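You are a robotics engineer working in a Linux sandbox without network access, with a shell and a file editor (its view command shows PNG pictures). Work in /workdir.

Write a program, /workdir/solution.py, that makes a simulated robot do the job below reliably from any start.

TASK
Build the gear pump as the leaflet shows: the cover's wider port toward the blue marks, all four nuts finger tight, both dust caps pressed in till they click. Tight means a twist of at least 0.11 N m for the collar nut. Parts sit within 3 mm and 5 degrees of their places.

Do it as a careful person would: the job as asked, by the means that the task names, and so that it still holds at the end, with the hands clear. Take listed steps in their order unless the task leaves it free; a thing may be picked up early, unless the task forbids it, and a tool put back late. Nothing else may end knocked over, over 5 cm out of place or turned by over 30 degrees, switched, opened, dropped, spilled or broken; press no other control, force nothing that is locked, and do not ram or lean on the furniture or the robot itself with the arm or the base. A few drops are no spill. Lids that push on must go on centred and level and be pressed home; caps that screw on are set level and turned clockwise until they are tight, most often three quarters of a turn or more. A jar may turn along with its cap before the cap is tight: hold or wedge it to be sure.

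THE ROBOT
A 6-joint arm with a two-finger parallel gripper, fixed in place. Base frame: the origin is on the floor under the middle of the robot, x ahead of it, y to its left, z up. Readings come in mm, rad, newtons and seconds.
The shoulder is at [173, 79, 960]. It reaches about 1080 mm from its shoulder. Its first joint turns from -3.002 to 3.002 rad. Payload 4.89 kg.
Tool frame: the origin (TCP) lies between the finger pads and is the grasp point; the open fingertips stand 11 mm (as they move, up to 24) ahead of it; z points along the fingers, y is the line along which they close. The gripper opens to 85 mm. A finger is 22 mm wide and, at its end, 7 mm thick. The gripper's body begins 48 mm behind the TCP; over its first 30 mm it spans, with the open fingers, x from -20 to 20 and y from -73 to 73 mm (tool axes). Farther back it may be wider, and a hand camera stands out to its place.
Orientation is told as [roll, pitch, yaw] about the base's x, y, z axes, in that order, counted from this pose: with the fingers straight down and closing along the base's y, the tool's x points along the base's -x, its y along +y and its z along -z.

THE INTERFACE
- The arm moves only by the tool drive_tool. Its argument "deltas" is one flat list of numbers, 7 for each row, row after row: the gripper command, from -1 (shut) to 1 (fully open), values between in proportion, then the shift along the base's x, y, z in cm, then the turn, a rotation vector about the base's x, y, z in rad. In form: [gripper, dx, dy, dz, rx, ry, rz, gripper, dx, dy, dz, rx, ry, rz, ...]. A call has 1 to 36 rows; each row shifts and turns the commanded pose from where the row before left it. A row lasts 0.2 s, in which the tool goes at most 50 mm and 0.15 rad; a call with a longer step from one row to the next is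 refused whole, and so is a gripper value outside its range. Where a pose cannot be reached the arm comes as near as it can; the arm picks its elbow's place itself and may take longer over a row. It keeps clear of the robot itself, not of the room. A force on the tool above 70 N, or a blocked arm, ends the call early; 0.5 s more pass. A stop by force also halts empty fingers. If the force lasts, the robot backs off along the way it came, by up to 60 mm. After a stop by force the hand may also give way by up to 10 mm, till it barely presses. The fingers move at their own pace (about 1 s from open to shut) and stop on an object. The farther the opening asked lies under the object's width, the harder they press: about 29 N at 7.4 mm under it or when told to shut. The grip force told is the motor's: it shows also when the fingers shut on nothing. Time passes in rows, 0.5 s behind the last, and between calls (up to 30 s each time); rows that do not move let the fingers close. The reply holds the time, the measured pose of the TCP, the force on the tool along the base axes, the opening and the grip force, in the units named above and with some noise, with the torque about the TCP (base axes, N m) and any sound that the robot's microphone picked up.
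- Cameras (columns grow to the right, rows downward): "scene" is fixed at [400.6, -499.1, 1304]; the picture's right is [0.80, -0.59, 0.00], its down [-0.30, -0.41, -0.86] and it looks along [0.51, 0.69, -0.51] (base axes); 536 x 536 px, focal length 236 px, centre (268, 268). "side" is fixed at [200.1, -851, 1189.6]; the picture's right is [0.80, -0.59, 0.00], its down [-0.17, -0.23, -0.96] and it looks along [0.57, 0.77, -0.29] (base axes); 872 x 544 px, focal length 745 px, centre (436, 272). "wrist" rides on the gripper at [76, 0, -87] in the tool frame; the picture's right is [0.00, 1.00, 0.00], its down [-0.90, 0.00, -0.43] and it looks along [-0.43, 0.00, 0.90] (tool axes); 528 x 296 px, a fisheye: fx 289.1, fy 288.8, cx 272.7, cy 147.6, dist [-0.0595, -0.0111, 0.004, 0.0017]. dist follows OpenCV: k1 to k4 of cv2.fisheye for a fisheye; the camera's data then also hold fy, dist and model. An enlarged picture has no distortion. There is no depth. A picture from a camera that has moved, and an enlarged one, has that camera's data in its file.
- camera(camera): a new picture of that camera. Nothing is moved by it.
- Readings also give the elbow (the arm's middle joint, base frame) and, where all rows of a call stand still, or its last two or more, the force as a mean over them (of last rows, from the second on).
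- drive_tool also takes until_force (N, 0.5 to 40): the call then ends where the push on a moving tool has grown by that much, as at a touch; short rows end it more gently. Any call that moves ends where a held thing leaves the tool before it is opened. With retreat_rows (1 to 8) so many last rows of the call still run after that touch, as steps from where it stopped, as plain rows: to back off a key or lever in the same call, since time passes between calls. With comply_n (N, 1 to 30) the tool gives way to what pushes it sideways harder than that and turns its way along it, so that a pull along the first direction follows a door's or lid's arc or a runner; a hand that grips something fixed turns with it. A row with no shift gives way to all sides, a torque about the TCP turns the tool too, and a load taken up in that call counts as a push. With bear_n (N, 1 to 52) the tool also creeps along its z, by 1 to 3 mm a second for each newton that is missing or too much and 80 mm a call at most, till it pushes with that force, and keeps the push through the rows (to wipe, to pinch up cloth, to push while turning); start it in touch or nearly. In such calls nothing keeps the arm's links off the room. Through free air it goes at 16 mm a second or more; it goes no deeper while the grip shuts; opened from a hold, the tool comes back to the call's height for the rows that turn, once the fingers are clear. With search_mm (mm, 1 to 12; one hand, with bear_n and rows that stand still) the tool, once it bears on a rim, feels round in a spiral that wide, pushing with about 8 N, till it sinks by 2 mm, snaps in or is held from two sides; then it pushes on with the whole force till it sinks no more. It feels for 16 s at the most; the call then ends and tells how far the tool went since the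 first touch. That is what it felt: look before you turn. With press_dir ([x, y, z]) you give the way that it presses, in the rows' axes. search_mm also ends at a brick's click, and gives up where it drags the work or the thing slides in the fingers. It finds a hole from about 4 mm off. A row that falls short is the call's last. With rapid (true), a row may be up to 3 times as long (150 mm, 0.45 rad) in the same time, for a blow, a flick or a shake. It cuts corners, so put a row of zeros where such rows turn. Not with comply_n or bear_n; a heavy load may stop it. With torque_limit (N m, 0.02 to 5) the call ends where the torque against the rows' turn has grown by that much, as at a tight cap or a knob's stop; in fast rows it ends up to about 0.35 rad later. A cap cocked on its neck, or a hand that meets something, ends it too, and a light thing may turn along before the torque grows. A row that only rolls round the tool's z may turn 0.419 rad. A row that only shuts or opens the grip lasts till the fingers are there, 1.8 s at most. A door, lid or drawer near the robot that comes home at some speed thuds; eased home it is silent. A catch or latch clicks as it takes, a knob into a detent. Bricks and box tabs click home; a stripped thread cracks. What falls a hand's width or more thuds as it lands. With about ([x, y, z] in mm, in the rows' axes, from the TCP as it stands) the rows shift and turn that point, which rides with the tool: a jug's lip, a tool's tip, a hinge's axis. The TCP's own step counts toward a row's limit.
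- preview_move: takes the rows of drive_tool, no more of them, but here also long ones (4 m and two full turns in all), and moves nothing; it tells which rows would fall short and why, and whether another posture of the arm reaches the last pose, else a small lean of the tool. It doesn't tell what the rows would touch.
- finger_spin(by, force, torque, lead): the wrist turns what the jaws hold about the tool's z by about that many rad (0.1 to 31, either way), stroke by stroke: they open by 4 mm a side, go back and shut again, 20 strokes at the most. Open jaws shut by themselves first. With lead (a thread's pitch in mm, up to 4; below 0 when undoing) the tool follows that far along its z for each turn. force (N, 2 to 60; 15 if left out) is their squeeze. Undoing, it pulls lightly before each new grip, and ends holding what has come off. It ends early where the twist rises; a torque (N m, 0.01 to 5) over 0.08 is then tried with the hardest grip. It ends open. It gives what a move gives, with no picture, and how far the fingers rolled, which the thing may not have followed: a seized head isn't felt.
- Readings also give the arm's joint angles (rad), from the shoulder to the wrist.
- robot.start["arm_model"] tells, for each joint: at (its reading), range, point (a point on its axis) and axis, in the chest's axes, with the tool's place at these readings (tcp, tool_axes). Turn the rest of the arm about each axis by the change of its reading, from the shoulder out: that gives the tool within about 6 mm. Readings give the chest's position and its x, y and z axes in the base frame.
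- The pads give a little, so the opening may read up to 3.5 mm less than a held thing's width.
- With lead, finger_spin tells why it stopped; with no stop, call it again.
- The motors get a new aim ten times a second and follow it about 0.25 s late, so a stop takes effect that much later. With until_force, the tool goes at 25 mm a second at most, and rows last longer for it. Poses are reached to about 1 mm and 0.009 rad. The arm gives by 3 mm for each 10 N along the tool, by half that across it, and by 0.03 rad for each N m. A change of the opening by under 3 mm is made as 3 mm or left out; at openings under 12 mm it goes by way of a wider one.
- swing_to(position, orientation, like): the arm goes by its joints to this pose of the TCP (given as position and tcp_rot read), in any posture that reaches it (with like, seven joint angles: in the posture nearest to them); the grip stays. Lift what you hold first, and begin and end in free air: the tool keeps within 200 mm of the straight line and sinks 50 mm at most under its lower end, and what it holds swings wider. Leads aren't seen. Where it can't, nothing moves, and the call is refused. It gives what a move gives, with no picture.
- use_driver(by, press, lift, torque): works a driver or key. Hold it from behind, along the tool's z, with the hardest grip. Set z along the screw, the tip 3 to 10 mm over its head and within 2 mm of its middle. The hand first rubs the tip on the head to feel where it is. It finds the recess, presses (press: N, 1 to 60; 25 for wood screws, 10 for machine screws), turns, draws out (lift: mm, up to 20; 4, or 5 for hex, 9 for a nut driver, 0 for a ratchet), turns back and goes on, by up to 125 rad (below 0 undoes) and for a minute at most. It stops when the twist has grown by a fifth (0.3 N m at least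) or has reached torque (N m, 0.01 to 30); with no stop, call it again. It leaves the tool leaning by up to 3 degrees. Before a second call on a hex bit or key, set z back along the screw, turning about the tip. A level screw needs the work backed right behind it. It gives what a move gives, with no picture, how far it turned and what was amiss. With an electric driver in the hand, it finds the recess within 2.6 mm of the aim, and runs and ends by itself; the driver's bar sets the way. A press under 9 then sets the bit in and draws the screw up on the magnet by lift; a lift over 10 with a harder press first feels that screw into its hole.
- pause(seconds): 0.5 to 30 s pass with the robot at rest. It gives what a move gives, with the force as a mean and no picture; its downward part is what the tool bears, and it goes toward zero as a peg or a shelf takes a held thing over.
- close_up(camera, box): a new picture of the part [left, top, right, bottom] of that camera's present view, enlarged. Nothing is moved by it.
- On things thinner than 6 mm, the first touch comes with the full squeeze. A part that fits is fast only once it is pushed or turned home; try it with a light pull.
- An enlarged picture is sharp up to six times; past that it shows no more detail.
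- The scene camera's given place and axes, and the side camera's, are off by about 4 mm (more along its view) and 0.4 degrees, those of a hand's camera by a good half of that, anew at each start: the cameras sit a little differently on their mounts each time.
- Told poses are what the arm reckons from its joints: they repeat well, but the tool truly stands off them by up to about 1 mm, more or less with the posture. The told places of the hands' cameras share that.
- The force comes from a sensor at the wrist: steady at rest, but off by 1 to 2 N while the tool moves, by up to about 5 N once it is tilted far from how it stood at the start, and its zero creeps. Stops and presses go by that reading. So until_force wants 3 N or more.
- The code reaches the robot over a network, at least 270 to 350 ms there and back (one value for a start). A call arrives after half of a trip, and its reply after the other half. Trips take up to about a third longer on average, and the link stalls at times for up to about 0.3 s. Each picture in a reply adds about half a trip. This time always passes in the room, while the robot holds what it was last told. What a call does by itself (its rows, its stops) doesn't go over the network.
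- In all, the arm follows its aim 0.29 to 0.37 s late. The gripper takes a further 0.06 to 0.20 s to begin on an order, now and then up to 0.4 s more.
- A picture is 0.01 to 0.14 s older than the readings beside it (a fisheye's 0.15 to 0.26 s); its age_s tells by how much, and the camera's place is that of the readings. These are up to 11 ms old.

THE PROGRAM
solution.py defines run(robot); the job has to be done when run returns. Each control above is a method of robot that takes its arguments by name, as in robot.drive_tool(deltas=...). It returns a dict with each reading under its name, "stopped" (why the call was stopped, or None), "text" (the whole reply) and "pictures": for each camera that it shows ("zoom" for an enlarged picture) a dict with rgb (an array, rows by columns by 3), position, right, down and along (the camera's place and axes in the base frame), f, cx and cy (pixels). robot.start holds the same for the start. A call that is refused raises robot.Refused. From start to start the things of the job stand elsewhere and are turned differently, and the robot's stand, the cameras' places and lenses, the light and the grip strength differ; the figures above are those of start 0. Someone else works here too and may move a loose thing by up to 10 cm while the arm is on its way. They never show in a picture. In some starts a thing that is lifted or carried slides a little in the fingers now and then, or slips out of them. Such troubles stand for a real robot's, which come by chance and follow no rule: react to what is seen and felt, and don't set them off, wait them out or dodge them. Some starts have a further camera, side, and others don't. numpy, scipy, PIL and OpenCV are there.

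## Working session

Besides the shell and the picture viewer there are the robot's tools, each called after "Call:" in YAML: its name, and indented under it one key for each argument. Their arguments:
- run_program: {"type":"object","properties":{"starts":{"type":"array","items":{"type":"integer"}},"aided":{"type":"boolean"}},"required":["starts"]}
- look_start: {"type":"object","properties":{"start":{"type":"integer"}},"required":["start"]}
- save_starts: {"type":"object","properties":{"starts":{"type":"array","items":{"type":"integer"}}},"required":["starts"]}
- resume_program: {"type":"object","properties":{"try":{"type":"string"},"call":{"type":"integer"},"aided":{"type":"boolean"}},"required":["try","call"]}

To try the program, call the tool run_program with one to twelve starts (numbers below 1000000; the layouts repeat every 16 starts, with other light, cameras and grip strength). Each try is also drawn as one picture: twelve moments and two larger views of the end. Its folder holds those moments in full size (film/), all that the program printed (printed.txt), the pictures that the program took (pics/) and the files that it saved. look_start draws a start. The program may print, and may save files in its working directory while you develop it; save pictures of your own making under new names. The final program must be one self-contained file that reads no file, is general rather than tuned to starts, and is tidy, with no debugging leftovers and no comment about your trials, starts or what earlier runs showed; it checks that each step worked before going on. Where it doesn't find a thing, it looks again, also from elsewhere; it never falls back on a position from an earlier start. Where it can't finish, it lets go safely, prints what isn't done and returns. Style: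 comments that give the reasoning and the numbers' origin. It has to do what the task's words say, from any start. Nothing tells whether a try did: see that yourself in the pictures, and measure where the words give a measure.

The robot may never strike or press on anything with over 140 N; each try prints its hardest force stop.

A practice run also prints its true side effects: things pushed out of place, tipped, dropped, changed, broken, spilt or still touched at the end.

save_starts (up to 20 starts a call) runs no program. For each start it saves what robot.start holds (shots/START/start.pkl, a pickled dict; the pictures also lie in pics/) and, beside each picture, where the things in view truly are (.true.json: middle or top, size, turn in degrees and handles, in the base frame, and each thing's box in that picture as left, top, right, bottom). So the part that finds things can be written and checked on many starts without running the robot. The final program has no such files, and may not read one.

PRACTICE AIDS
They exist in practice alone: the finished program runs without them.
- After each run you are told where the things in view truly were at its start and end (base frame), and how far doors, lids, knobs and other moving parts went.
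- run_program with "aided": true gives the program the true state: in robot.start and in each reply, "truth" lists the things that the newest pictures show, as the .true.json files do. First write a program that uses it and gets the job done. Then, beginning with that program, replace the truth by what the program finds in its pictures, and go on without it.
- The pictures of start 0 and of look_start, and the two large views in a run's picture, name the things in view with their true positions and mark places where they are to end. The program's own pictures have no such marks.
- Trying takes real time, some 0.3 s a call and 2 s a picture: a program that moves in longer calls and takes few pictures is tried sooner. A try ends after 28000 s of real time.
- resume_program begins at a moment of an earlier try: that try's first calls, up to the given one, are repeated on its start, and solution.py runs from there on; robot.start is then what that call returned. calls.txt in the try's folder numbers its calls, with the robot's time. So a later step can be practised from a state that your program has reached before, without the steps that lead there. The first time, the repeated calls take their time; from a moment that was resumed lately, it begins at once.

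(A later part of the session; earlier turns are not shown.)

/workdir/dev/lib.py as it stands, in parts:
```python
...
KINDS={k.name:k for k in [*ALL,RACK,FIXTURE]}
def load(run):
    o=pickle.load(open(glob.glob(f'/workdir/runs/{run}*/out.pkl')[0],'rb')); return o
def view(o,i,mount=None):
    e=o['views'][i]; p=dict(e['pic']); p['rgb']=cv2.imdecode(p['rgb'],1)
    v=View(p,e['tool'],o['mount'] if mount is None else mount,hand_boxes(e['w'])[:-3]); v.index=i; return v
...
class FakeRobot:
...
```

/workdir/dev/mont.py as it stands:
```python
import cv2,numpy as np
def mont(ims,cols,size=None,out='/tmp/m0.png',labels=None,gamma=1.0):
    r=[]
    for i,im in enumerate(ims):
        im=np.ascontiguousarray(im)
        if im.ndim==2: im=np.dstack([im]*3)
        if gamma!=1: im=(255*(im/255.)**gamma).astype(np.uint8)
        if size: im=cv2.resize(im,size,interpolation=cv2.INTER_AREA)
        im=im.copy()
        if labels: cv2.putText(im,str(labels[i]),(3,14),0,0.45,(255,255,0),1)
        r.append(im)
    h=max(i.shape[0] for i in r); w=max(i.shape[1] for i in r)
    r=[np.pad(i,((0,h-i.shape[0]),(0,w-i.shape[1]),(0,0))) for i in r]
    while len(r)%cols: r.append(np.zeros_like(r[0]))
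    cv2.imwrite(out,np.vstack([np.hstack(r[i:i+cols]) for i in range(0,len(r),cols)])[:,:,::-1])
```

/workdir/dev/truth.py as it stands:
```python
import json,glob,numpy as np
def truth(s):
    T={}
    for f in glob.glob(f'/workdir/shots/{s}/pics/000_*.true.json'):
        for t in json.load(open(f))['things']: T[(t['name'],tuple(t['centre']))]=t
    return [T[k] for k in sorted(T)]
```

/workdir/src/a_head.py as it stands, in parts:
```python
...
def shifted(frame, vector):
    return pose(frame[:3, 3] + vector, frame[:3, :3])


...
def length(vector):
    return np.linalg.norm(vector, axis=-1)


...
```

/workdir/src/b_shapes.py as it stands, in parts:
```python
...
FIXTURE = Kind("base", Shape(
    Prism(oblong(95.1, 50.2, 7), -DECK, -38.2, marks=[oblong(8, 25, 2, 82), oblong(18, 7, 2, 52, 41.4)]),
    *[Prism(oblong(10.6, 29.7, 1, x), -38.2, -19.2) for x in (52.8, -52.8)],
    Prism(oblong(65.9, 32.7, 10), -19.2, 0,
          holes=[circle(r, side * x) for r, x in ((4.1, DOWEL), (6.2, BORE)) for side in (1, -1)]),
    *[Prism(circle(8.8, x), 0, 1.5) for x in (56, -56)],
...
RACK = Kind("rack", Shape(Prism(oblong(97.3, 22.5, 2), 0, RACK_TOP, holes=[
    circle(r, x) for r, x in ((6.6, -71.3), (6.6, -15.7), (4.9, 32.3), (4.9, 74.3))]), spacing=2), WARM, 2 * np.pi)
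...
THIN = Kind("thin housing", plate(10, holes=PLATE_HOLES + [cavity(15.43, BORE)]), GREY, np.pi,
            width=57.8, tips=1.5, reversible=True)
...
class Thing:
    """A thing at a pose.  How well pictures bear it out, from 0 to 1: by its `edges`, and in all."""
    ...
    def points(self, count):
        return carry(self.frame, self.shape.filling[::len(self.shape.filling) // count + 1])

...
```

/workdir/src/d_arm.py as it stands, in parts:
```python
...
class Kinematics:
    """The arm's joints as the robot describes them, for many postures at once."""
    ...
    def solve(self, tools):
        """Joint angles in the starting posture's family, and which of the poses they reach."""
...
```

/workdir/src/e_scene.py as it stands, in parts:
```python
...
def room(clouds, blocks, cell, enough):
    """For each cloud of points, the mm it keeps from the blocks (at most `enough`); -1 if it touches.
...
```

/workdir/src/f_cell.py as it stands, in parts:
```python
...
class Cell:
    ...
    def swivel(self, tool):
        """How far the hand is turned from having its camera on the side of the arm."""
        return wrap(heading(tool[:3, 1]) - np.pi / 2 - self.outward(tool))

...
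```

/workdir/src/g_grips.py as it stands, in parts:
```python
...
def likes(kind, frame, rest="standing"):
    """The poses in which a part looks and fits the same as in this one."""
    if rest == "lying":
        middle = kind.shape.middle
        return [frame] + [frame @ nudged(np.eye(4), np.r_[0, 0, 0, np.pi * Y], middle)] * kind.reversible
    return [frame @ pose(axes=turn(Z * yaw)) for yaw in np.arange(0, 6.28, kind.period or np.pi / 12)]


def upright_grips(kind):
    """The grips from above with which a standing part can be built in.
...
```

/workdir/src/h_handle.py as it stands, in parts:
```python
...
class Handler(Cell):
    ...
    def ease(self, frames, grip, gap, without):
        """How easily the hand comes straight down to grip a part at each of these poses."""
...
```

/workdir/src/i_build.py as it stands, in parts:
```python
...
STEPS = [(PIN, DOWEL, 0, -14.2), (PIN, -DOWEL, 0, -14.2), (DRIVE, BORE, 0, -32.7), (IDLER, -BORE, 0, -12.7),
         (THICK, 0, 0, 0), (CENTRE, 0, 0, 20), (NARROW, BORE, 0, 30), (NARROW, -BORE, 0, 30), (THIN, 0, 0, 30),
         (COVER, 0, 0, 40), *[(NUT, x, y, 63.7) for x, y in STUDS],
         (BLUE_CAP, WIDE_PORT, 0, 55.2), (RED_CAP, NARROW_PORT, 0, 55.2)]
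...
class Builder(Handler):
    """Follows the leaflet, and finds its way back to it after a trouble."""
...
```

View /workdir/runs/019_start38/film.png

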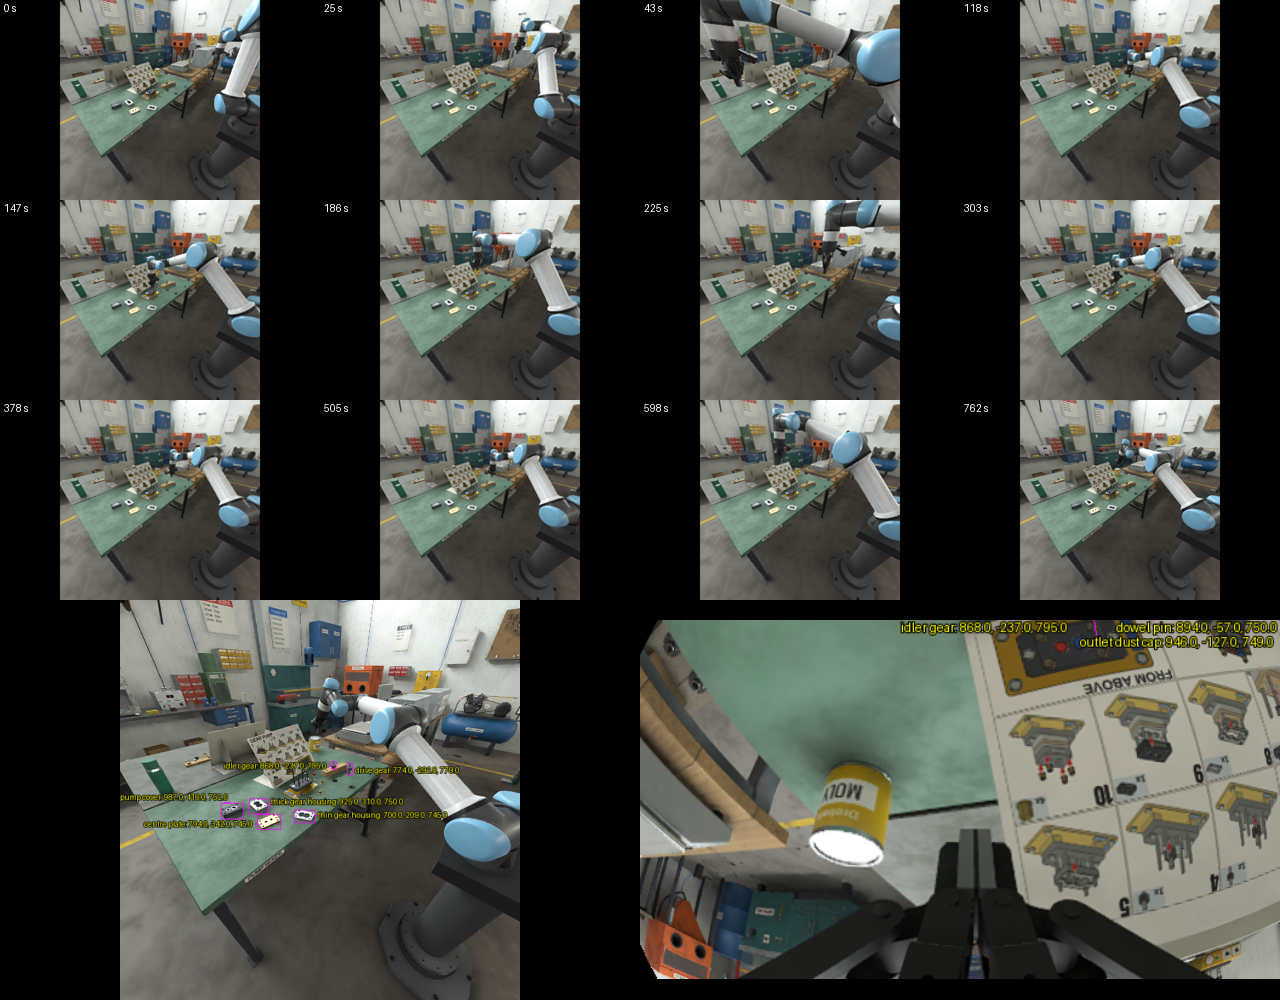

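```bash
cd /workdir; grep -n "STEP 1" -A42 runs/019_start38/trace.txt | cut -c1-230 | head -70
```

```text
35:STEP 1 dowel pin
36-  #54 t157 drive_ 16  p [ 858.4 -332.8  872.8] d [-0.6  0.  -0.3] r [ 3 -1  0] F [0.4 0.1 0. ] T [-0.02  0.06  0.  ] w 14.7 0.1  
37- fit4 look dowel pin standing s 0.85 like 0.80 at [ 854.3 -325.6  775. ] d [-0.1  0.9 -0. ]
38- plan dowel pin 0.1s ('cost 0.0 gap 5.0 w 8.0 z', [0.0, 0.0, -1.0], 'swivel -0.03 -0.11', 'to', [880.0, 86.0, 772.0])
39-  #56 t161 drive_ 13  p [ 854.5 -325.6  855.7] d [0.2 0.  0.6] r [ 2 -3 -5] F [0.1 0.1 0. ] T [0.   0.01 0.01] w 17.6 0.0  
40- fit5 reach_round dowel pin s 0.95 d(tool) [-0.18 -0.29 -0.01] r [0 0 0]
41-  #58 t163 drive_ 2  p [ 853.9 -326.   845.6] d [-0.5 -0.1  0.4] r [ 2 -3 -5] F [0.3 0.1 0.2] T [-0.01  0.04  0.  ] w 17.6 0.0  
42-  #59 t166 drive_ 8 {'until_force': 4} p [ 854.4 -326.3  815. ] d [ 0.1 -0.4 -0.2] r [ 2 -3 -5] F [0.2 0.1 0.2] T [0.   0.03 0.  ] w 17.6 0.1  
43-  #60 t168 drive_ 3  p [ 854.4 -326.3  815.1] d [ 0.1 -0.4 -0.1] r [ 1 -3  4] F [0.2 0.2 0.4] T [-0.01  0.03  0.01] w 8.0 25.9  
44-  #61 t170 drive_ 6 {'until_force': 15} p [ 854.2 -326.   860.3] d [-0.1 -0.1  0.1] r [ 1 -3  4] F [ 0.2 -0.2 -0.9] T [ 0.05  0.02 -0.02] w 8.0 26.0  
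45-  #62 t175 drive_ 20  p [894.3 -49.8 901. ] d [-0.3  0.3 -0.1] r [-5 -3  1] F [0.2 0.  0. ] T [0.01 0.02 0.01] w 0.0 21.2 stopped in row 20: the held thing left the tool; t ['heard: thud']
46-TROUBLE a move ended early: stopped in row 20: the held thing left the tool; the commanded pose is now the measured one
47:STEP 1 dowel pin
48-  #63 t178 drive_ 8 {'until_force': 20} p [894.3 -49.7 931.1] d [0.  0.1 0.1] r [1 0 0] F [ 0.3  0.  -0.8] T [ 0.01  0.06 -0.01] w 0.0 21.1  
49-SEEK [894.3 -49.7 931.1]
50-  #64 t182 drive_ 16  p [ 857.3   20.6 1017.6] d [ 0.1  0.3 -0.1] r [-1  3 -1] F [ 0.5 -0.5 -0.4] T [0.08 0.05 0.  ] w 0.0 20.9  
51-  #66 t186 drive_ 15  p [ 852.9  -45.7 1031.1] d [ 0.1 -0.3 -0.3] r [ 2  2 -3] F [ 0.   0.2 -0.2] T [-0.03  0.01  0.01] w 0.0 20.9  
52-  #68 t191 drive_ 15  p [ 846.  -112.8 1017.9] d [-0.2 -0.2  0.2] r [5 3 1] F [0.4 0.  0. ] T [0.01 0.05 0.02] w 0.0 21.2  
53-SOUGHT [('dowel pin', 'lying', [1040.0, 168.0, 744.0], 0.46)]
54-  #70 t199 drive_ 24  p [1008.9  193.1  833.8] d [-0.1 -0.   0. ] r [3 1 3] F [0.6 0.5 0.7] T [-0.05  0.01 -0.04] w 0.0 21.7  
55- fit6 look dowel pin lying s 0.31 like 0.40 at [1048.   155.5  744. ] d [  7.5 -12.4  -0. ]
56-TROUBLE the dowel pin is not where it was
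57:STEP 1 dowel pin
58-  #72 t202 drive_ 8 {'until_force': 20} p [1009.   193.2  864.2] d [0.1 0.1 0.4] r [0 0 0] F [0.7 0.1 0.3] T [-0.01  0.02 -0.04] w 0.0 20.8  
59-SEEK [1040.49  167.9   744.  ]
60-  #73 t206 drive_ 13  p [ 894.7  204.5 1018.1] d [-0.5 -0.3  0.4] r [-5 -1  2] F [ 0.4  0.1 -0.4] T [-0.01  0.05 -0.01] w 0.0 21.3  
61-  #75 t211 drive_ 15  p [ 904.3  146.6 1030.9] d [-0.2  0.3 -0.5] r [2 0 3] F [0. 0. 0.] T [ 0.02 -0.02  0.  ] w 0.0 20.8  
62-  #77 t216 drive_ 15  p [ 920.4   87.3 1017.5] d [ 0.1  0.4 -0.1] r [-3 -1  0] F [ 0.3  0.  -0.1] T [0.02 0.04 0.01] w 0.0 21.0  
63-SOUGHT []
64-SURVEY
65-  #79 t225 drive_ 21  p [ 467.   127.8 1129.4] d [ 0.1 -0.1  0.2] r [-4 -1 -2] F [ 0.2  0.1 -0.1] T [-0.01  0.    0.  ] w 0.0 21.3  
66-  #82 t229 drive_ 13  p [ 468.4 -124.3 1129.5] d [ 0.4 -0.1  0.2] r [1 2 1] F [0.1 0.  0. ] T [ 0.02  0.   -0.01] w 0.0 21.1  
67-  #85 t234 drive_ 13  p [ 550.5 -390.1 1129.2] d [ 0.2 -0.2 -0. ] r [ 3 -3  5] F [-0.1  0.2 -0.3] T [-0.01  0.   -0.01] w 0.0 20.4  
68-  #88 t239 drive_ 13  p [ 671.3 -137.9 1129.1] d [ 0.1 -0.  -0.1] r [ 1 -4  0] F [ 0.2 -0.5  0. ] T [0.08 0.03 0.01] w 0.0 20.7  
69-  #91 t243 drive_ 13  p [ 669.8  142.  1129.3] d [-0.5  0.3  0.1] r [ 2 -2  2] F [ 0.  -0.5 -0.2] T [ 0.07  0.   -0.01] w 0.0 20.6  
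70-  #94 t248 drive_ 13  p [ 547.8  393.  1129.3] d [-0.2 -0.1  0.1] r [-2  3 -3] F [ 0.1 -0.2 -0.2] T [ 0.03 -0.01 -0.02] w 0.0 21.3  
71-  #97 t252 drive_ 11  p [ 752.2  431.6 1137.6] d [0.3 0.3 0.3] r [-2 -2  2] F [-0.1  0.   0.1] T [ 0.01 -0.02  0.  ] w 0.0 20.8  
72-  #100 t257 drive_ 14  p [ 861.4  151.7 1137.4] d [ 0.4 -0.2  0.1] r [-2  0  2] F [ 0.1 -0.2 -0.2] T [ 0.04 -0.01  0.  ] w 0.0 20.7  
73-  #103 t262 drive_ 14  p [ 861.4 -148.6 1137.6] d [-0.2 -0.5  0.3] r [0 1 2] F [-0.2  0.1  0.1] T [-0.01 -0.04  0.  ] w 0.0 21.0  
74-  #106 t266 drive_ 14  p [ 754.1 -427.9 1137.7] d [0.2 0.  0.4] r [ 4  2 -5] F [0.6 0.  0.1] T [ 0.01  0.07 -0.01] w 0.0 21.4  
75-SURVEYED missing []
76-  #109 t303 drive_ 23  p [903.  -76.9 841.5] d [-0.3  0.5 -0.6] r [-2 -2 -2] F [ 0.  -0.1 -0.4] T [0.03 0.   0.01] w 0.0 20.7  
77- fit7 look dowel pin lying s 0.00 like 0.00 at [887.2 -73.9 744. ] d [-8.4  4.6  0. ]
78-TROUBLE the dowel pin is not where it was
79:STEP 1 dowel pin
80-  #111 t306 drive_ 8 {'until_force': 20} p [903.  -76.9 871.4] d [-0.  -0.  -0.1] r [0 0 0] F [ 0.4 -0.2 -0.5] T [ 0.04  0.05 -0.02] w 0.0 20.8  
81-SEEK [895.58 -78.53 744.02]
82-  #112 t311 drive_ 18  p [ 861.    -7.7 1017. ] d [ 0.2 -0.4 -0.6] r [-4  0  2] F [ 0.3 -0.5 -0.2] T [0.08 0.04 0.  ] w 0.0 21.3  
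83-  #114 t316 drive_ 15  p [ 854.2  -72.8 1031.7] d [-0.1 -0.   0.3] r [ 2 -2  0] F [ 0.3  0.  -0.2] T [ 0.01  0.05 -0.02] w 0.0 20.9  
84-  #116 t320 drive_ 15  p [ 845.3 -139.7 1017.8] d [ 0.  -0.   0.1] r [0 3 1] F [ 0.2 -0.4 -0.1] T [0.07 0.04 0.01] w 0.0 21.3  
85-SOUGHT [('dowel pin', 'lying', [1091.0, -275.0, 744.0], 0.65)]
86-  #118 t329 drive_ 20  p [ 994.7 -247.3  886.6] d [ 0.  -0.2  0.1] r [0 1 3] F [ 0.4 -0.2  1.1] T [0.06 0.03 0.03] w 0.0 21.2  
87- fit8 look dowel pin lying s 0.49 like 0.54 at [1078.8 -263.6  744. ] d [-12.5  11.1  -0. ]
88-TROUBLE the dowel pin is not where it was
89:STEP 1 dowel pin
90-  #120 t333 drive_ 8 {'until_force': 20} p [ 994.7 -247.2  916.4] d [ 0.   0.1 -0.2] r [1 2 0] F [ 0.2 -0.3  0.5] T [ 0.06 -0.03  0.02] w 0.0 20.7  
91-SEEK [1091.26 -274.71  744.01]
92-  #121 t338 drive_ 18  p [ 904.4 -165.8 1017.5] d [ 0.4  0.5 -0.1] r [ 3  1 -4] F [ 0.1 -0.2 -0.5] T [0.05 0.01 0.01] w 0.0 21.2  
93-  #123 t343 drive_ 15  p [ 889.  -219.3 1031.3] d [-0.1 -0.1 -0.1] r [5 3 2] F [ 0.2  0.3 -0.3] T [-0.03  0.04  0.01] w 0.0 21.1  
94-  #125 t347 drive_ 15  p [ 879.4 -275.6 1017.4] d [-0.5  0.1 -0.3] r [3 0 0] F [-0.1 -0.1 -0.2] T [ 0.02 -0.01  0.  ] w 0.0 20.6  
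95-SOUGHT [('dowel pin', 'standing', [856.0, -288.0, 775.0], 0.59)]
96-  #127 t356 drive_ 33  p [ 854.9 -296.1  873.4] d [-0.3  0.1  0.2] r [5 0 3] F [ 0.  -0.1 -0.2] T [ 0.02 -0.01  0.01] w 0.0 20.5  
97- fit9 look dowel pin standing s 0.45 like 0.80 at [ 861.8 -280.9  775.2] d [5.5 7.5 0. ]
98-TROUBLE the dowel pin is not where it was
99:STEP 1 dowel pin
100-  #129 t360 drive_ 8 {'until_force': 20} p [ 854.7 -296.1  903. ] d [-0.2 -0.  -0.4] r [0 0 0] F [ 0.   0.  -0.7] T [ 0.01 -0.03 -0.03] w 0.0 20.7  
101-SEEK [ 856.31 -288.39  775.16]
102-  #130 t363 drive_ 13  p [ 840.6 -210.7 1017.8] d [-0.   0.1  0.2] r [-1  6 -1] F [ 0.4 -0.5 -0.9] T [0.08 0.04 0.01] w 0.0 20.3  
103-  #132 t368 drive_ 15  p [ 817.7 -272.1 1031.8] d [-0.1  0.3  0.4] r [0 0 2] F [ 0.   0.1 -0.6] T [-0.01 -0.01 -0.01] w 0.0 20.4  
104-  #134 t372 drive_ 15  p [ 793.  -335.  1017.6] d [ 0.7  0.  -0. ] r [ 3  1 -3] F [ 0.3 -0.2  0. ] T [0.04 0.03 0.  ] w 0.0 21.6  
```

```bash
cd /workdir && grep -h -B5 "left the tool" runs/01[2-5]*/trace.txt runs/01[2-5]*/printed.txt | cut -c1-200 | head -60; grep -h "check_held" runs/019*/trace.txt | awk '{print}' | cut -c1-120 | awk -F'd\\(tool\\)' '{print $2}' | head -0; grep -c check_held runs/019*/trace.txt
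```

```text
 fit10 take drive gear s 0.88 d(tool) [ 0.12 -0.17 -0.02] r [ 0  0 -4]
  #81 t188 drive_ 2  p [ 693.  -270.3  858.6] d [ 0.4  0.  -0.4] r [ 3  0 -4] F [ 0.2 -0.9  0.6] T [0.12 0.06 0.02] w 22.4 0.1  
  #82 t191 drive_ 8 {'until_force': 4} p [ 692.8 -270.4  824.2] d [ 0.2 -0.1 -0.2] r [ 3  0 -4] F [ 0.7 -0.1  1.1] T [0.01 0.11 0.02] w 22.4 0.0  
  #83 t193 drive_ 3  p [ 692.8 -270.4  824.2] d [ 0.2 -0.1 -0.2] r [ 4 -2 -4] F [ 0.5 -0.4  1. ] T [0.03 0.09 0.02] w 12.0 26.3  ['mean force: [0.53, -0.22, 1.03]']
  #84 t196 drive_ 6 {'until_force': 15} p [ 692.7 -270.4  869.2] d [ 0.1 -0.1 -0.2] r [ 3 -1 -4] F [ 0.  -0.5 -1.1] T [0.05 0.03 0.  ] w 12.0 26.3  
  #85 t199 drive_ 24  p [ 716.9 -186.1  958.5] d [ -13.1 -197.5   -0.2] r [   -1    -2 -1263] F [0.4 0.4 1. ] T [-0.07  0.06  0.01] w 3.2 0.1 stopped in row 10: the held thing left the tool; the comma
TROUBLE a move ended early: stopped in row 10: the held thing left the tool; the commanded pose is now the measured one
--
  #218 t539 drive_ 12  p [617.6 272.3 794.3] d [-0.4 -0.1 -0.4] r [-2 -3  2] F [ 0.5 -0.5  0.4] T [0.08 0.08 0.02] w 68.4 0.0  
 fit40 take centre plate s 0.99 d(tool) [ 0.01 -0.18 -0.09] r [0 0 0]
  #220 t541 drive_ 2  p [617.6 272.4 785. ] d [-0.5  0.1  0.3] r [-2 -3  2] F [-0.4 -1.   0.8] T [ 0.14 -0.07 -0.01] w 68.4 0.1  
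  #221 t543 drive_ 6 {'until_force': 4} p [617.6 272.6 761. ] d [-0.4  0.3 -0.2] r [-2 -3  2] F [ 0.  -1.2  0.8] T [0.2  0.01 0.02] w 68.4 0.0  
  #222 t546 drive_ 3  p [617.6 272.5 761. ] d [-0.4  0.2 -0.2] r [ 0 -4  2] F [-1.9 -0.4  0.6] T [ 0.   -0.11 -0.02] w 58.0 32.4  ['mean force: [-0.16, -1.02, 1.03]']
  #223 t548 drive_ 6 {'until_force': 15} p [617.7 272.4 804.2] d [-0.3  0.1 -2. ] r [-2 -3  2] F [-0.6 -1.4  0.1] T [ 0.22 -0.06 -0.01] w 47.7 0.0 stopped in row 6: the held thing left the tool; the c
--
dowel pin depth -0.4 seen [ 36.03   0.   -13.55] 0.90
dowel pin depth -0.3 seen [-36.04   0.   -14.1 ] 0.95
TROUBLE a move ended early: stopped in row 10: the held thing left the tool; the commanded pose is now the measured one
runs/019_start32/trace.txt:20
runs/019_start34/trace.txt:36
runs/019_start36/trace.txt:22
runs/019_start38/trace.txt:1
```

```bash
cd /workdir && grep -n "STEP 14" -A75 runs/019_start34/trace.txt | cut -c1-210 | head -100
```

```text
357:STEP 14 blue cap
358-  #320 t1427 drive_ 13  p [ 802.4 -102.4  840.8] d [-0.1  0.2 -0.2] r [-2 -1 -3] F [1.  0.3 0.6] T [-0.02  0.14 -0.01] w 20.0 0.2  
359- fit96 look blue cap standing s 0.89 like 0.98 at [ 815.5 -105.7  751.5] d [-0.1  0.   0. ]
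360- plan blue cap 1.2s ('cost 0.5 gap 5.0 w 19.4 z', [0.0, 0.0, -1.0], 'swivel -3.00 -1.47', 'to', [881.0, -86.0, 841.0])
361-  #322 t1437 drive_ 35  p [ 811.8 -105.8  812.6] d [-0.2 -0.1  0.2] r [-2 -2  2] F [0.4 0.5 0.4] T [-0.06  0.02  0.02] w 29.1 0.0  
362- fit97 reach_round blue cap s 0.00 d(tool) [0. 0. 0.] r [0 0 0]
363-TROUBLE the blue cap is not where it was
364:STEP 14 blue cap
365-  #324 t1440 drive_ 8 {'until_force': 20} p [ 811.5 -105.8  842.8] d [-0.3 -0.   0.2] r [0 0 0] F [ 0.2  0.2 -0.7] T [-0.01  0.04  0.01] w 29.1 0.2  
366-SEEK [ 815.48 -105.74  751.52]
367-  #325 t1447 drive_ 28  p [ 782.7  -31.3 1020.3] d [ 0.1 -0.1  0.2] r [-2 -3 -4] F [ 0.3  0.1 -0.2] T [0.02 0.03 0.  ] w 0.0 30.2  
368-  #327 t1452 drive_ 15  p [ 772.1  -97.9 1033.5] d [-0.   0.4 -0.4] r [-2  2  1] F [0.1 0.4 0.2] T [-0.02  0.04  0.  ] w 0.0 30.5  
369-  #329 t1456 drive_ 15  p [ 761.2 -166.9 1020.1] d [-0.1 -0.2 -0. ] r [1 1 1] F [0.3 0.5 0.4] T [-0.06  0.03  0.02] w 0.0 30.2  
370-SOUGHT [('blue cap', 'standing', [815.0, -106.0, 751.0], 0.88)]
371-  #331 t1464 drive_ 19  p [ 802.4 -103.   840.6] d [ 0.  -0.1 -0.2] r [ 2 -1  2] F [1.  0.2 1. ] T [-0.02  0.18  0.01] w 0.0 30.8  
372- fit98 look blue cap standing s 0.88 like 0.98 at [ 815.7 -105.6  751.4] d [0.3 0.6 0. ]
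373- plan blue cap 0.8s ('cost 1.4 gap 5.0 w 19.4 z', [-0.06, 0.0, -1.0], 'swivel -3.00 -1.46', 'to', [881.0, -86.0, 841.0])
374-  #333 t1474 drive_ 35  p [ 810.1 -105.4  812.7] d [-0.7  0.2  0.4] r [2 0 4] F [0.7 0.5 0.7] T [-0.07  0.11  0.03] w 30.0 0.1  
375- fit99 reach_round blue cap s 0.71 d(tool) [-0.57 -0.07 -0.05] r [0 0 0]
376-  #335 t1476 drive_ 2  p [ 810.5 -105.5  802.2] d [0.3 0.  0. ] r [ 2 -1  4] F [0.1 0.3 0.5] T [-0.02  0.04  0.03] w 30.0 0.1  
377-  #336 t1479 drive_ 7 {'until_force': 4} p [ 810.  -105.6  776.7] d [-0.2 -0.1 -0.3] r [ 2 -1  4] F [0.3 0.6 0.7] T [-0.09  0.05  0.01] w 30.0 0.0  
378-  #337 t1481 drive_ 3  p [ 810.  -105.6  776.7] d [-0.2 -0.1 -0.3] r [ 2 -1  4] F [0.5 0.3 0.4] T [-0.04  0.06  0.01] w 19.6 23.2  
379-  #338 t1484 drive_ 6 {'until_force': 15} p [ 810.2 -105.8  821.9] d [ 0.  -0.3 -0.1] r [ 2 -1  4] F [0.3 0.1 0.2] T [ 0.01  0.03 -0.01] w 19.6 22.7  
380-  #339 t1490 drive_ 24  p [881.  -91.4 911.3] d [0.2 0.1 0.3] r [-2  2 -1] F [-0.4  0.5 -0.4] T [-0.07 -0.06 -0.02] w 19.6 22.7  
381- fit100 check_held blue cap s 0.89 d(tool) [-0.03 -0.05  0.16] r [ 0 -4  0]
382-  #341 t1492 drive_ 2  p [881.  -91.4 911.3] d [0.2 0.2 0.1] r [-6  2 -1] F [-0.5  0.2 -0.2] T [-0.04 -0.08 -0.01] w 19.6 22.7  
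383-  #342 t1494 drive_ 10 {'until_force': 5} p [881.  -91.6 879.9] d [ 0.1 -0.2  2.4] r [ 2 -4 -2] F [0.5 0.  1.2] T [0.02 0.04 0.  ] w 19.6 22.4 stopped in row 10: the force on the tool changed b 
384-  #343 t1496 drive_ 3  p [881.  -91.7 880. ] d [ 0.  -0.1  0.1] r [0 0 0] F [0.2 0.4 0.4] T [-0.02  0.02  0.  ] w 26.4 0.2  
385-  #344 t1499 drive_ 5 {'until_force': 8} p [880.9 -91.8 914.8] d [-0.1 -0.2 -0.1] r [0 0 0] F [ 0.3  0.3 -0.2] T [-0.04  0.05 -0.04] w 26.4 0.2  
386- fit101 on_seat blue cap s 0.89 d [0.2 0.2 1.2] r [0 1 0]
387-  #346 t1502 drive_ 6  p [880.7 -86.  903.7] d [-0.1  0.3  0. ] r [-3  0  0] F [0.5 0.3 0.5] T [-0.03  0.06  0.01] w 0.0 32.2  
388-  #347 t1504 drive_ 8  p [881.5 -86.6 889.9] d [ 0.7 -0.4  3.2] r [-3 -3  0] F [-0.7  0.4  6.9] T [0. 0. 0.] w 0.0 30.3  
389-  #348 t1506 drive_ 3  p [881.4 -86.5 889.9] d [ 0.6 -0.3  5.2] r [-5 -5  0] F [0.1 0.  9.1] T [-0.05  0.03 -0.01] w 0.0 29.3  
390-  #349 t1508 drive_ 3  p [881.4 -86.4 889.8] d [ 0.7 -0.2  7.1] r [-5 -5  0] F [-0.7 -0.3 12.5] T [-0.02 -0.02  0.  ] w 0.0 30.0  
391-  #350 t1509 drive_ 3  p [881.5 -86.5 889.8] d [ 0.8 -0.3  9.1] r [-4 -7  0] F [-1.2  0.  16.5] T [-0.03  0.09  0.  ] w 0.0 29.5  
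392-  #351 t1511 drive_ 3  p [881.5 -86.5 889.7] d [ 0.8 -0.3 11. ] r [-4 -7  0] F [-2.1  0.  19.3] T [-0.01  0.02  0.  ] w 0.0 29.5  
393-  #352 t1512 drive_ 3  p [881.6 -86.5 889.5] d [ 0.9 -0.3 12.8] r [-6 -9  0] F [-2.2 -0.2 22.7] T [0.05 0.07 0.  ] w 0.0 29.6  
394-  #353 t1514 drive_ 3  p [881.3 -86.9 888.4] d [ 0.7 -0.8 13.7] r [-4 -7  0] F [-4.4  0.  25.6] T [0.   0.14 0.  ] w 0.0 29.8  ['heard: snap']
395-  #354 t1516 drive_ 3  p [881.2 -86.9 888.4] d [ 0.6 -0.8 15.7] r [-4 -9  0] F [-4.   0.5 28.2] T [0.   0.11 0.  ] w 0.0 29.5  
396-  #355 t1518 drive_ 7  p [880.7 -86.5 924. ] d [ 0.1 -0.3  0.3] r [-2  0  0] F [ 0.4  0.3 -0.6] T [-0.01  0.07  0.01] w 0.0 32.0  
397- fit102 on_seat blue cap s 0.83 d [-0.1 -0.3  1.2] r [1 0 0]
398-STEP 15 red cap
399-  #357 t1524 drive_ 21  p [1026.6 -217.1  830. ] d [ 0.2 -0.1 -0.3] r [ 1 -1 -2] F [ 1.  -0.5  1.1] T [0.09 0.19 0.06] w 0.0 32.0  
400- fit103 look red cap lying s 0.89 like 0.92 at [1057.2 -223.8  748.8] d [-1.1  1.9 -0. ]
401- plan red cap 0.4s None
402- plan red cap 3.4s None
403-TROUBLE the hand finds no way to take the red cap
404-STEP 15 red cap
405-  #359 t1532 drive_ 8 {'until_force': 20} p [1026.8 -216.9  860.1] d [0.2 0.2 0.1] r [1 2 0] F [ 1.6 -0.4  0.6] T [0.07 0.23 0.  ] w 0.0 32.1  
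406-SEEK [1057.24 -223.78  748.79]
407-  #360 t1538 drive_ 20  p [ 911.9 -128.9 1020.3] d [ 0.1 -0.1  0.2] r [-3 -4 -1] F [ 0.2 -0.2  0. ] T [ 0.07  0.02 -0.01] w 0.0 32.0  
408-  #362 t1543 drive_ 15  p [ 897.9 -186.9 1033.9] d [ 0.4 -0.1  0.1] r [ 4  1 -4] F [0.7 0.2 0. ] T [-0.03  0.1  -0.01] w 0.0 32.2  
409-  #364 t1548 drive_ 15  p [ 883.2 -246.1 1019.9] d [-0.1 -0.3 -0.2] r [3 0 4] F [-0.1  0.4  0.3] T [-0.05 -0.01  0.01] w 0.0 32.0  
410-SOUGHT [('red cap', 'lying', [1057.0, -225.0, 749.0], 0.81)]
411-  #366 t1555 drive_ 20  p [1025.2 -216.1  829.8] d [ 0.   0.2 -0.5] r [-2 -1  1] F [1.7 0.1 1.2] T [ 0.    0.3  -0.02] w 0.0 32.8  
412- fit104 look red cap lying s 0.89 like 0.92 at [1056.9 -224.   748.8] d [-0.2  0.9 -0. ]
413- plan red cap 0.4s None
414- plan red cap 3.2s ('cost 2.1 gap 5.0 w 22.2 z', [0.82, -0.57, 0.0], 'swivel -2.33 1.56', 'to', [749.0, -101.0, 750.0])
415-  #368 t1568 drive_ 31  p [1051.8 -230.2  797.1] d [-0.2  0.   0.2] r [2 0 0] F [ 2.5 -1.2  0.5] T [0.07 0.21 0.32] w 32.0 0.0  
416- fit105 reach_round red cap s 0.90 d(tool) [-0.26 -0.17 -0.36] r [-7  1  5]
417-  #370 t1570 drive_ 2  p [1051.9 -230.1  787.2] d [0.5 0.1 0.4] r [ 2 -1  0] F [ 2.3 -1.4  0.5] T [0.08 0.21 0.34] w 32.0 0.0  
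418-  #371 t1572 drive_ 5 {'until_force': 4} p [1051.8 -230.1  767.1] d [0.4 0.2 0.1] r [2 2 1] F [ 2.3 -1.2  0.1] T [0.11 0.16 0.33] w 32.0 0.1  
419-  #372 t1575 drive_ 3  p [1051.8 -230.1  767.2] d [0.4 0.2 0.2] r [2 2 1] F [ 2.6 -1.2  0.5] T [0.08 0.2  0.34] w 22.8 23.4  
420-  #373 t1578 drive_ 6 {'until_force': 15} p [1052.  -230.4  812.4] d [ 0.6 -0.1  0.4] r [2 2 1] F [ 2.1 -1.  -0.5] T [0.14 0.09 0.26] w 22.8 22.6  
421-  #374 t1592 drive_ 36  p [ 709.8 -115.2  912.1] d [-26.6 -22.8 120.1] r [   -3     1 -1723] F [-1.9 -0.3 -1.4] T [ 0.09 -0.01 -0.11] w 22.8 23.3  
422-  #375 t1598 drive_ 25  p [736.6 -92.1 792. ] d [ 0.2  0.3 -0. ] r [ 1  0 -2] F [-0.2  0.5  2.4] T [0.21 0.02 0.03] w 22.8 23.4  
423- fit106 check_held red cap s 0.88 d(tool) [ 0.03 -0.27 -0.2 ] r [ 0  0 -1]
424-  #377 t1600 drive_ 2  p [736.  -93.  791.9] d [-0.2 -0.5 -0. ] r [ 2  1 -1] F [0.1 0.7 2.8] T [ 0.25  0.05 -0.01] w 22.8 22.8  
425-  #378 t1603 drive_ 8 {'until_force': 3} p [736.3 -93.  767.5] d [ 0.1 -0.5  1.6] r [ 2  1 -1] F [-0.1  0.5  2.7] T [0.19 0.04 0.02] w 22.8 23.1 stopped in row 8: the force on the tool changed by 
426-  #379 t1605 drive_ 3  p [736.3 -93.  767.5] d [0. 0. 0.] r [0 0 0] F [-0.3  0.1  2.5] T [0.23 0.03 0.04] w 30.0 0.1  
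427-  #380 t1608 drive_ 6 {'until_force': 8} p [736.  -93.2 812.3] d [-0.3 -0.2 -0.2] r [0 0 2] F [-0.3  0.3  1.3] T [0.08 0.04 0.  ] w 30.0 0.0  
428-  #381 t1613 drive_ 22  p [747.6 -99.6 836.4] d [-0.5  0.3  0.2] r [-2  0  1] F [0.6 0.2 0. ] T [0.01 0.08 0.01] w 30.0 0.0  
429- fit107 look red cap lying s 0.96 like 0.98 at [ 738.1 -101.1  748.8] d [ 0.2 -1.3  0. ]
430- plan red cap 0.2s ('cost 4.9 gap 5.0 w 14.8 z', [0.0, -0.83, -0.56], 'swivel 0.00 -1.54', 'to', [768.0, 62.0, 740.0])
431-  #383 t1618 drive_ 12  p [716.  -98.4 801.3] d [-0.3 -0.5 -0.3] r [ 0  3 -1] F [ 2.3 -0.4  1.2] T [0.05 0.36 0.06] w 24.8 0.0  
432- fit108 reach_round red cap s 0.95 d(tool) [-0.5  -0.07  0.34] r [3 0 3]
433-  #385 t1620 drive_ 2  p [716.6 -97.5 791.5] d [-0.3  0.5 -0.1] r [0 3 3] F [ 2.1 -0.7  1.3] T [0.08 0.34 0.07] w 24.8 0.1  
434-  #386 t1622 drive_ 6 {'until_force': 4} p [717.  -97.9 767.4] d [ 0.1  0.2 -0.3] r [0 3 3] F [ 2.  -0.6  1.6] T [0.08 0.35 0.05] w 24.8 0.2  
435-  #387 t1625 drive_ 3  p [717.  -97.9 767.5] d [ 0.1  0.2 -0.2] r [0 3 3] F [ 1.8 -0.5  1.4] T [0.07 0.29 0.05] w 14.4 20.6  
436-  #388 t1627 drive_ 6 {'until_force': 15} p [716.7 -97.9 812.5] d [-0.2  0.2 -0.2] r [0 3 3] F [ 2.4 -0.4  1. ] T [ 0.05  0.35 -0.02] w 14.4 21.0  
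437-  #389 t1634 drive_ 28  p [770.   40.7 796. ] d [ 0.2 -0.2  0. ] r [-2  1  3] F [ 0.1 -1.3 -1.6] T [ 0.31 -0.01  0.02] w 14.4 21.3  
438- fit109 check_held red cap s 0.93 d(tool) [-0.02 -0.08  0.  ] r [ 0 -3  0]
439-  #391 t1636 drive_ 2  p [770.   40.7 796.1] d [ 0.2 -0.2  0.1] r [-4  1  3] F [ 0.4 -1.5 -1.4] T [0.31 0.01 0.05] w 14.4 20.9  
```

```bash
cd /workdir && grep -n "STEP 8" -A12 runs/019_start32/trace.txt | cut -c1-210 | head -24; python3 dev/t14.py 019_start32 019_start34 019_start36 019_start38
```

```text
181:STEP 8 thin housing
182-  #171 t445 drive_ 21  p [936.8 202.2 860.2] d [-0.2  0.7  0.1] r [-2 -1  1] F [-1.4  0.   1.6] T [-0.01 -0.13  0.02] w 35.6 0.0  
183- fit51 look thin housing standing s 0.98 like 1.00 at [966.6 206.2 745.1] d [ 0.2  0.1 -0. ]
184- fit52 look thick housing standing s 0.60 like 0.94 at [958.6 202.2 750. ] d [-7.8 -4.  -0. ]
185- fit53 look centre plate standing s 0.00 like 0.00 at [966.6 206.3 745. ] d [ 0.2  0.1 -0.1]
186- fit54 look cover standing s 0.56 like 0.87 at [954.5 207.2 751.9] d [-12.   1.   0.]
187- plan thin housing 0.5s None
188- plan thin housing 1.5s None
189-TROUBLE the hand finds no way to take the thin housing
190:STEP 8 thin housing
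191-  #173 t453 drive_ 8 {'until_force': 20} p [936.9 202.1 890. ] d [ 0.1 -0.1 -0.2] r [0 0 0] F [-0.8  0.3  1.1] T [-0.03 -0.1   0.02] w 35.6 0.1  
192-SEEK [966.58 206.23 745.06]
193-  #174 t458 drive_ 18  p [ 888.1  256.6 1017.9] d [-0.   0.2 -0.1] r [-2  5  1] F [-0.1 -0.3 -0.3] T [ 0.04 -0.03  0.02] w 0.0 31.0  
194-  #176 t462 drive_ 15  p [ 894.   191.8 1031.4] d [ 0.2  0.1 -0.3] r [ 4  1 -4] F [-0.6  0.2  1.1] T [-0.01 -0.08  0.02] w 0.0 30.6  
195-  #178 t467 drive_ 15  p [ 913.8  128.2 1017.8] d [-0.1 -0.2 -0.2] r [ 2 -1 -2] F [-0.2 -0.7  1.3] T [ 0.1  -0.04  0.03] w 0.0 30.8  
196-SOUGHT [('thin housing', 'standing', [966.0, 206.0, 745.0], 0.92)]
197-  #180 t473 drive_ 18  p [937.5 201.7 859.9] d [0.3 0.1 0.1] r [-2  0  1] F [-0.1  0.8  1.9] T [-0.13  0.03  0.02] w 0.0 30.7  
198- fit55 look thin housing standing s 0.98 like 1.00 at [967.  206.4 744.9] d [0.5 0.1 0.1]
199- fit56 look thick housing standing s 0.52 like 0.95 at [959.8 202.7 749.7] d [-6.7 -3.6 -0.1]
200- fit57 look centre plate standing s 0.00 like 0.00 at [967.1 206.4 744.8] d [0.6 0.1 0. ]
201- fit58 look cover standing s 0.55 like 0.87 at [955.8 200.7 751.7] d [-10.6  -5.6   0.1]
202- plan thin housing 0.6s None
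--
205:STEP 8 thin housing
019_start32 t 33 missing [] false [] maxerr 1.6
   weak: 
   rejected: racks* 0.13/0.31 racks* 0.17/0.34
019_start34 t 30 missing [] false [] maxerr 2.3
   weak: 
   rejected: racks* 0.08/0.08
019_start36 t 31 missing [] false [] maxerr 1.6
   weak: 
   rejected: racks* 0.06/0.29
019_start38 t 35 missing [] false [] maxerr 1.0
   weak: 
   rejected: racks* 0.10/0.37
```

View /tmp/m1.png

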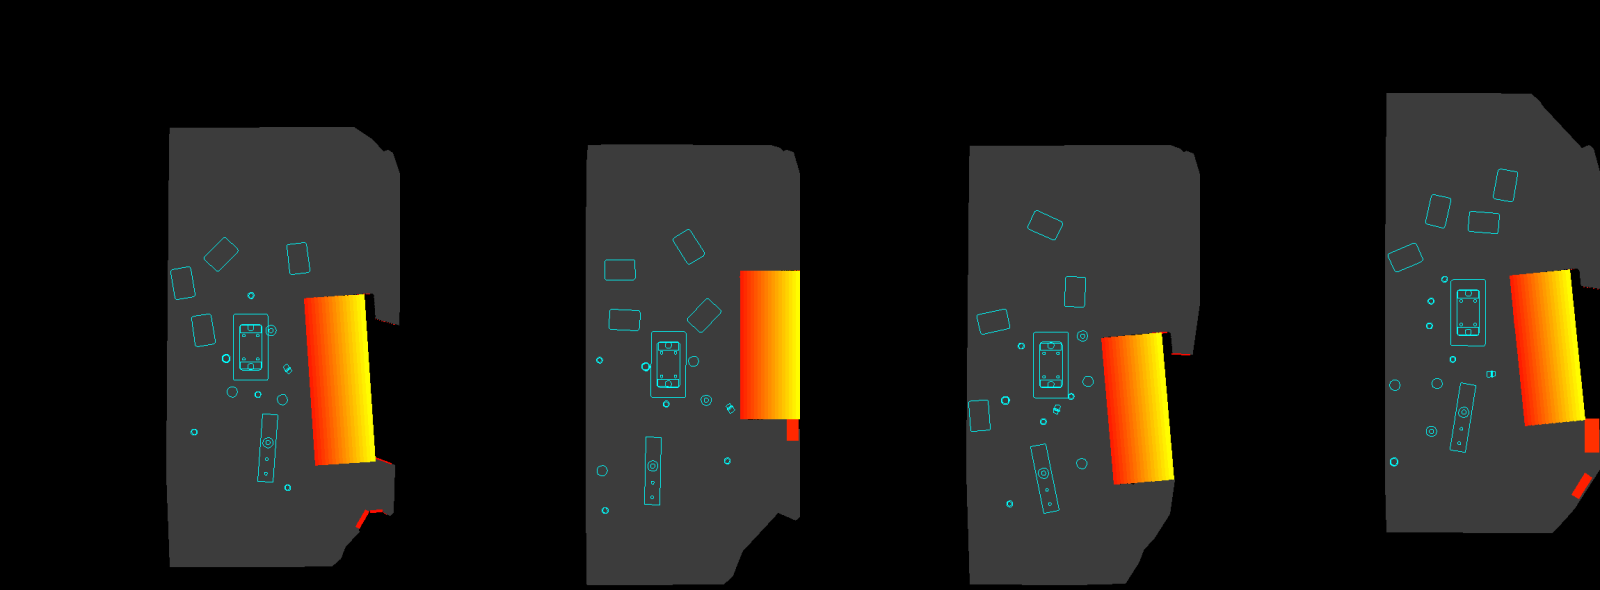

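```bash
cd /workdir && cat >> dev/lib.py <<'E'
def builder(o,st=None):
    c=Builder(FakeRobot(o)); st=st or o
    c.arm.mount=st['mount']; c.fixture=Thing(FIXTURE,st['fixture']); c.rack=Thing(RACK,st['rack']); c.clutter=st['clutter']; c.bench=st['bench']
    c.loose=[Thing(KINDS[a],*b) for a,*b in st['loose']]; c.built=[Thing(KINDS[a],*b) for a,*b in st['built']]
    return c
E
cat > dev/t19.py <<'E'
from lib import *
o=load('019_start32'); c=builder(o,o['states'][8]); print(c.arm.foot, c.arm.kinematics.points, c.arm.kinematics.axes, c.arm.kinematics.limits,c.arm.kinematics.tool)
t=[t for t in c.loose if t.kind is THIN][0]
for g in upright_grips(THIN):
    tools=np.array([f@g.frame for f in likes(THIN,t.frame)])
    print(g.frame[:3,2], c.room(tools,g.width+10,[t],enough=5), [round(c.swivel(x),2) for x in tools], c.arm.kinematics.solve(tools)[0][:,[3,6]].ravel(), c.arm.kinematics.solve([shifted(x,70*Z) for x in tools])[1])
seat=c.seat(THIN,STEPS[8][1:])
for g in upright_grips(THIN):
    print(c.ease(likes(THIN,seat),g,3,[t]))
E
python3 dev/t19.py
```

```text
[ 60.   -0.1 740. ] [[  60.    -0.1  959.9]
 [ 171.    81.9  959.9]
 [ 171.    81.9  959.9]
 [  76.2  -10.3 1384.5]
 [ 308.  -324.2 1347.1]
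 [ 410.1 -248.8 1347.1]
 [ 469.5 -329.2 1247. ]] [[ 0.    0.    1.  ]
 [ 0.8   0.59  0.  ]
 [ 0.    0.    0.  ]
 [ 0.8   0.59  0.  ]
 [-0.8  -0.59  0.  ]
 [-0.59  0.8   0.  ]
 [ 0.    0.   -1.  ]] [[-2.97  2.97]
 [-1.66  1.95]
 [ 0.    0.  ]
 [ 0.03  2.86]
 [-1.15  4.76]
 [-2.97  2.97]
 [-3.05  3.05]] [[  -1.    -0.     0.   469.6]
 [  -0.     1.     0.  -329.2]
 [  -0.     0.    -1.  1105. ]
 [   0.     0.     0.     1. ]]
[ 0.  0. -1.] [-2. -2.] [np.float64(1.48), np.float64(-1.67)] [ 0.16 -1.62  0.16  1.52] [False False]
[ 0.06  0.   -1.  ] [-2. -2.] [np.float64(1.48), np.float64(-1.67)] [ 0.16 -1.64  0.16  1.54] [False False]
[-0.06  0.   -1.  ] [-2. -2.] [np.float64(1.48), np.float64(-1.66)] [ 0.16 -1.6   0.16  1.5 ] [False False]
[ 0.12  0.   -0.99] [-2. -2.] [np.float64(1.48), np.float64(-1.67)] [ 0.16 -1.66  0.16  1.55] [False False]
[-0.12  0.   -0.99] [-2. -2.] [np.float64(1.47), np.float64(-1.66)] [ 0.16 -1.59  0.16  1.49] [False False]
[4.35 4.4 ]
[4.33 4.4 ]
[4.35 4.39]
[4.32 4.4 ]
[4.35 4.37]
```

```bash
cd /workdir && cat > dev/t20.py <<'E'
from lib import *
from truth import truth
import os
for s in sorted(int(x) for x in os.listdir('shots')):
    st=pickle.load(open(f'shots/{s}/start.pkl','rb')); k=Kinematics(st)
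    T=truth(s); r=sorted([(round(length((np.array(t['centre'])-k.foot)[:2])),t['name'][:9]) for t in T],reverse=True)
    print(s,k.foot[:2].round(),round(k.points[0][2]),r[:3])
o=load('019_start38')
print([(i,e['tool'][:3,3].round().tolist()) for i,e in enumerate(o['views']) if e['tool'][2,3]>1110][::2][:45])
print(view(o,0).size, view(o,25).size)
E
python3 dev/t20.py | cut -c1-1500
```

```text
0 [60. -0.] 960 [(987, 'collar nu'), (930, 'thin gear'), (912, 'dowel pin')]
1 [60. -0.] 960 [(837, 'pump cove'), (831, 'dowel pin'), (816, 'dowel pin')]
2 [60.  0.] 960 [(1059, 'collar nu'), (1022, 'outlet du'), (950, 'drive gea')]
3 [60.  0.] 960 [(842, 'collar nu'), (830, 'pump cove'), (747, 'dowel pin')]
4 [60. -0.] 960 [(942, 'narrow ge'), (916, 'dowel pin'), (889, 'narrow ge')]
5 [60.  0.] 960 [(853, 'collar nu'), (841, 'inlet dus'), (762, 'thin gear')]
6 [60. -0.] 960 [(1016, 'pump cove'), (919, 'thick gea'), (895, 'outlet du')]
7 [60. -0.] 960 [(962, 'collar nu'), (939, 'narrow ge'), (918, 'pump cove')]
8 [60. -0.] 960 [(865, 'pump cove'), (855, 'dowel pin'), (841, 'dowel pin')]
9 [60.  0.] 960 [(955, 'collar nu'), (887, 'drive gea'), (880, 'dowel pin')]
10 [60.  0.] 960 [(999, 'narrow ge'), (996, 'pump cove'), (980, 'collar nu')]
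11 [60. -0.] 960 [(893, 'dowel pin'), (880, 'dowel pin'), (867, 'idler gea')]
12 [60.  0.] 960 [(1025, 'collar nu'), (956, 'outlet du'), (857, 'thick gea')]
13 [60.  0.] 960 [(932, 'collar nu'), (903, 'inlet dus'), (830, 'pump cove')]
14 [60.  0.] 960 [(999, 'pump cove'), (893, 'drive gea'), (855, 'thick gea')]
15 [60. -0.] 960 [(861, 'collar nu'), (860, 'pump cove'), (850, 'dowel pin')]
16 [60. -0.] 960 [(987, 'collar nu'), (930, 'thin gear'), (912, 'dowel pin')]
17 [60.  0.] 960 [(837, 'pump cove'), (831, 'dowel pin'), (816, 'dowel pin')]
18 [60.  0.] 960 [(1059, 'collar nu'), (1022, 'outlet du'), (950, 'drive gea')]
21 [60.  0.] 960 [(853, 'collar nu'), (841, 'inlet dus'), (762, 'thin gear')]
30 [60. -0.] 960 [(999, 'pump cove'), (893, 'drive gea'), (855, 'thick gea')]
37 [60. -0.] 960 [(853, 'collar nu'), (841, 'inlet dus'), (762, 'thin gear')]
46 [60. -0.] 960 [(999, 'pump cove'), (892, 'drive gea'), (855, 'thick gea')]
1002 [60.  0.] 960 [(999, 'narrow ge'), (995, 'pump cove'), (979, 'collar nu')]
[(0, [486.0, 1.0, 1133.0]), (2, [623.0, 274.0, 1133.0]), (4, [686.0, 1.0, 1133.0]), (6, [624.0, -271.0, 1133.0]), (8, [662.0, -548.0, 1141.0]), (10, [820.0, -294.0, 1141.0]), (12, [874.0, 2.0, 1142.0]), (14, [819.0, 295.0, 1142.0]), (16, [660.0, 550.0, 1141.0]), (36, [467.0, 128.0, 1129.0]), (38, [468.0, -124.0, 1130.0]), (40, [550.0, -390.0, 1129.0]), (42, [671.0, -138.0, 1129.0]), (44, [670.0, 142.0, 1129.0]), (46, [548.0, 393.0, 1129.0]), (48, [752.0, 432.0, 1138.0]), (50, [861.0, 152.0, 1137.0]), (52, [861.0, -149.0, 1138.0]), (54, [754.0, -428.0, 1138.0]), (76, [487.0, 2.0, 1129.0]), (78, [623.0, 274.0, 1129.0]), (80, [686.0, 2.0, 1129.0]), (82, [625.0, -271.0, 1129.0]), (84, [663.0, -548.0, 1137.0]), (86, [821.0, -293.0, 1138.0]), (88, [875.0, 2.0, 1137.0]), (90, [819.0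, 297.0, 1137.0]), (92, [660.0, 551.0, 1137.0]), (102, [468.0, -124.0, 1129.0]), (104, [468.0, 128.0, 1129.0]), (106, [548.0, 393.0, 1129.0]), (108, [670.0, 142.0, 1130.0]), (110, [671.0, -138.0, 1130.0]), (112, [550.0, -390.0, 1129.0]), (114, [754.0, -428.0, 1138.0]), (116, [862.0, -148.0, 1138.0]), (118, [861.0, 152.0, 1137.0]), (120, [752.0, 431.0, 1137.0]), (125, [487.0, 2.0, 1129.0]), (127, [623.0, 275.0, 1129.0]), (129, [686.0, 2.0, 1129.0]), (131, [625.0, -271.0, 1129.0]), (133, [663.0, -548.0, 1137.0]), (135, [820.0, -293.0, 1137.0]), (137, [875.0, 2.0, 1137.0])]
[528 528] [528 528]
```

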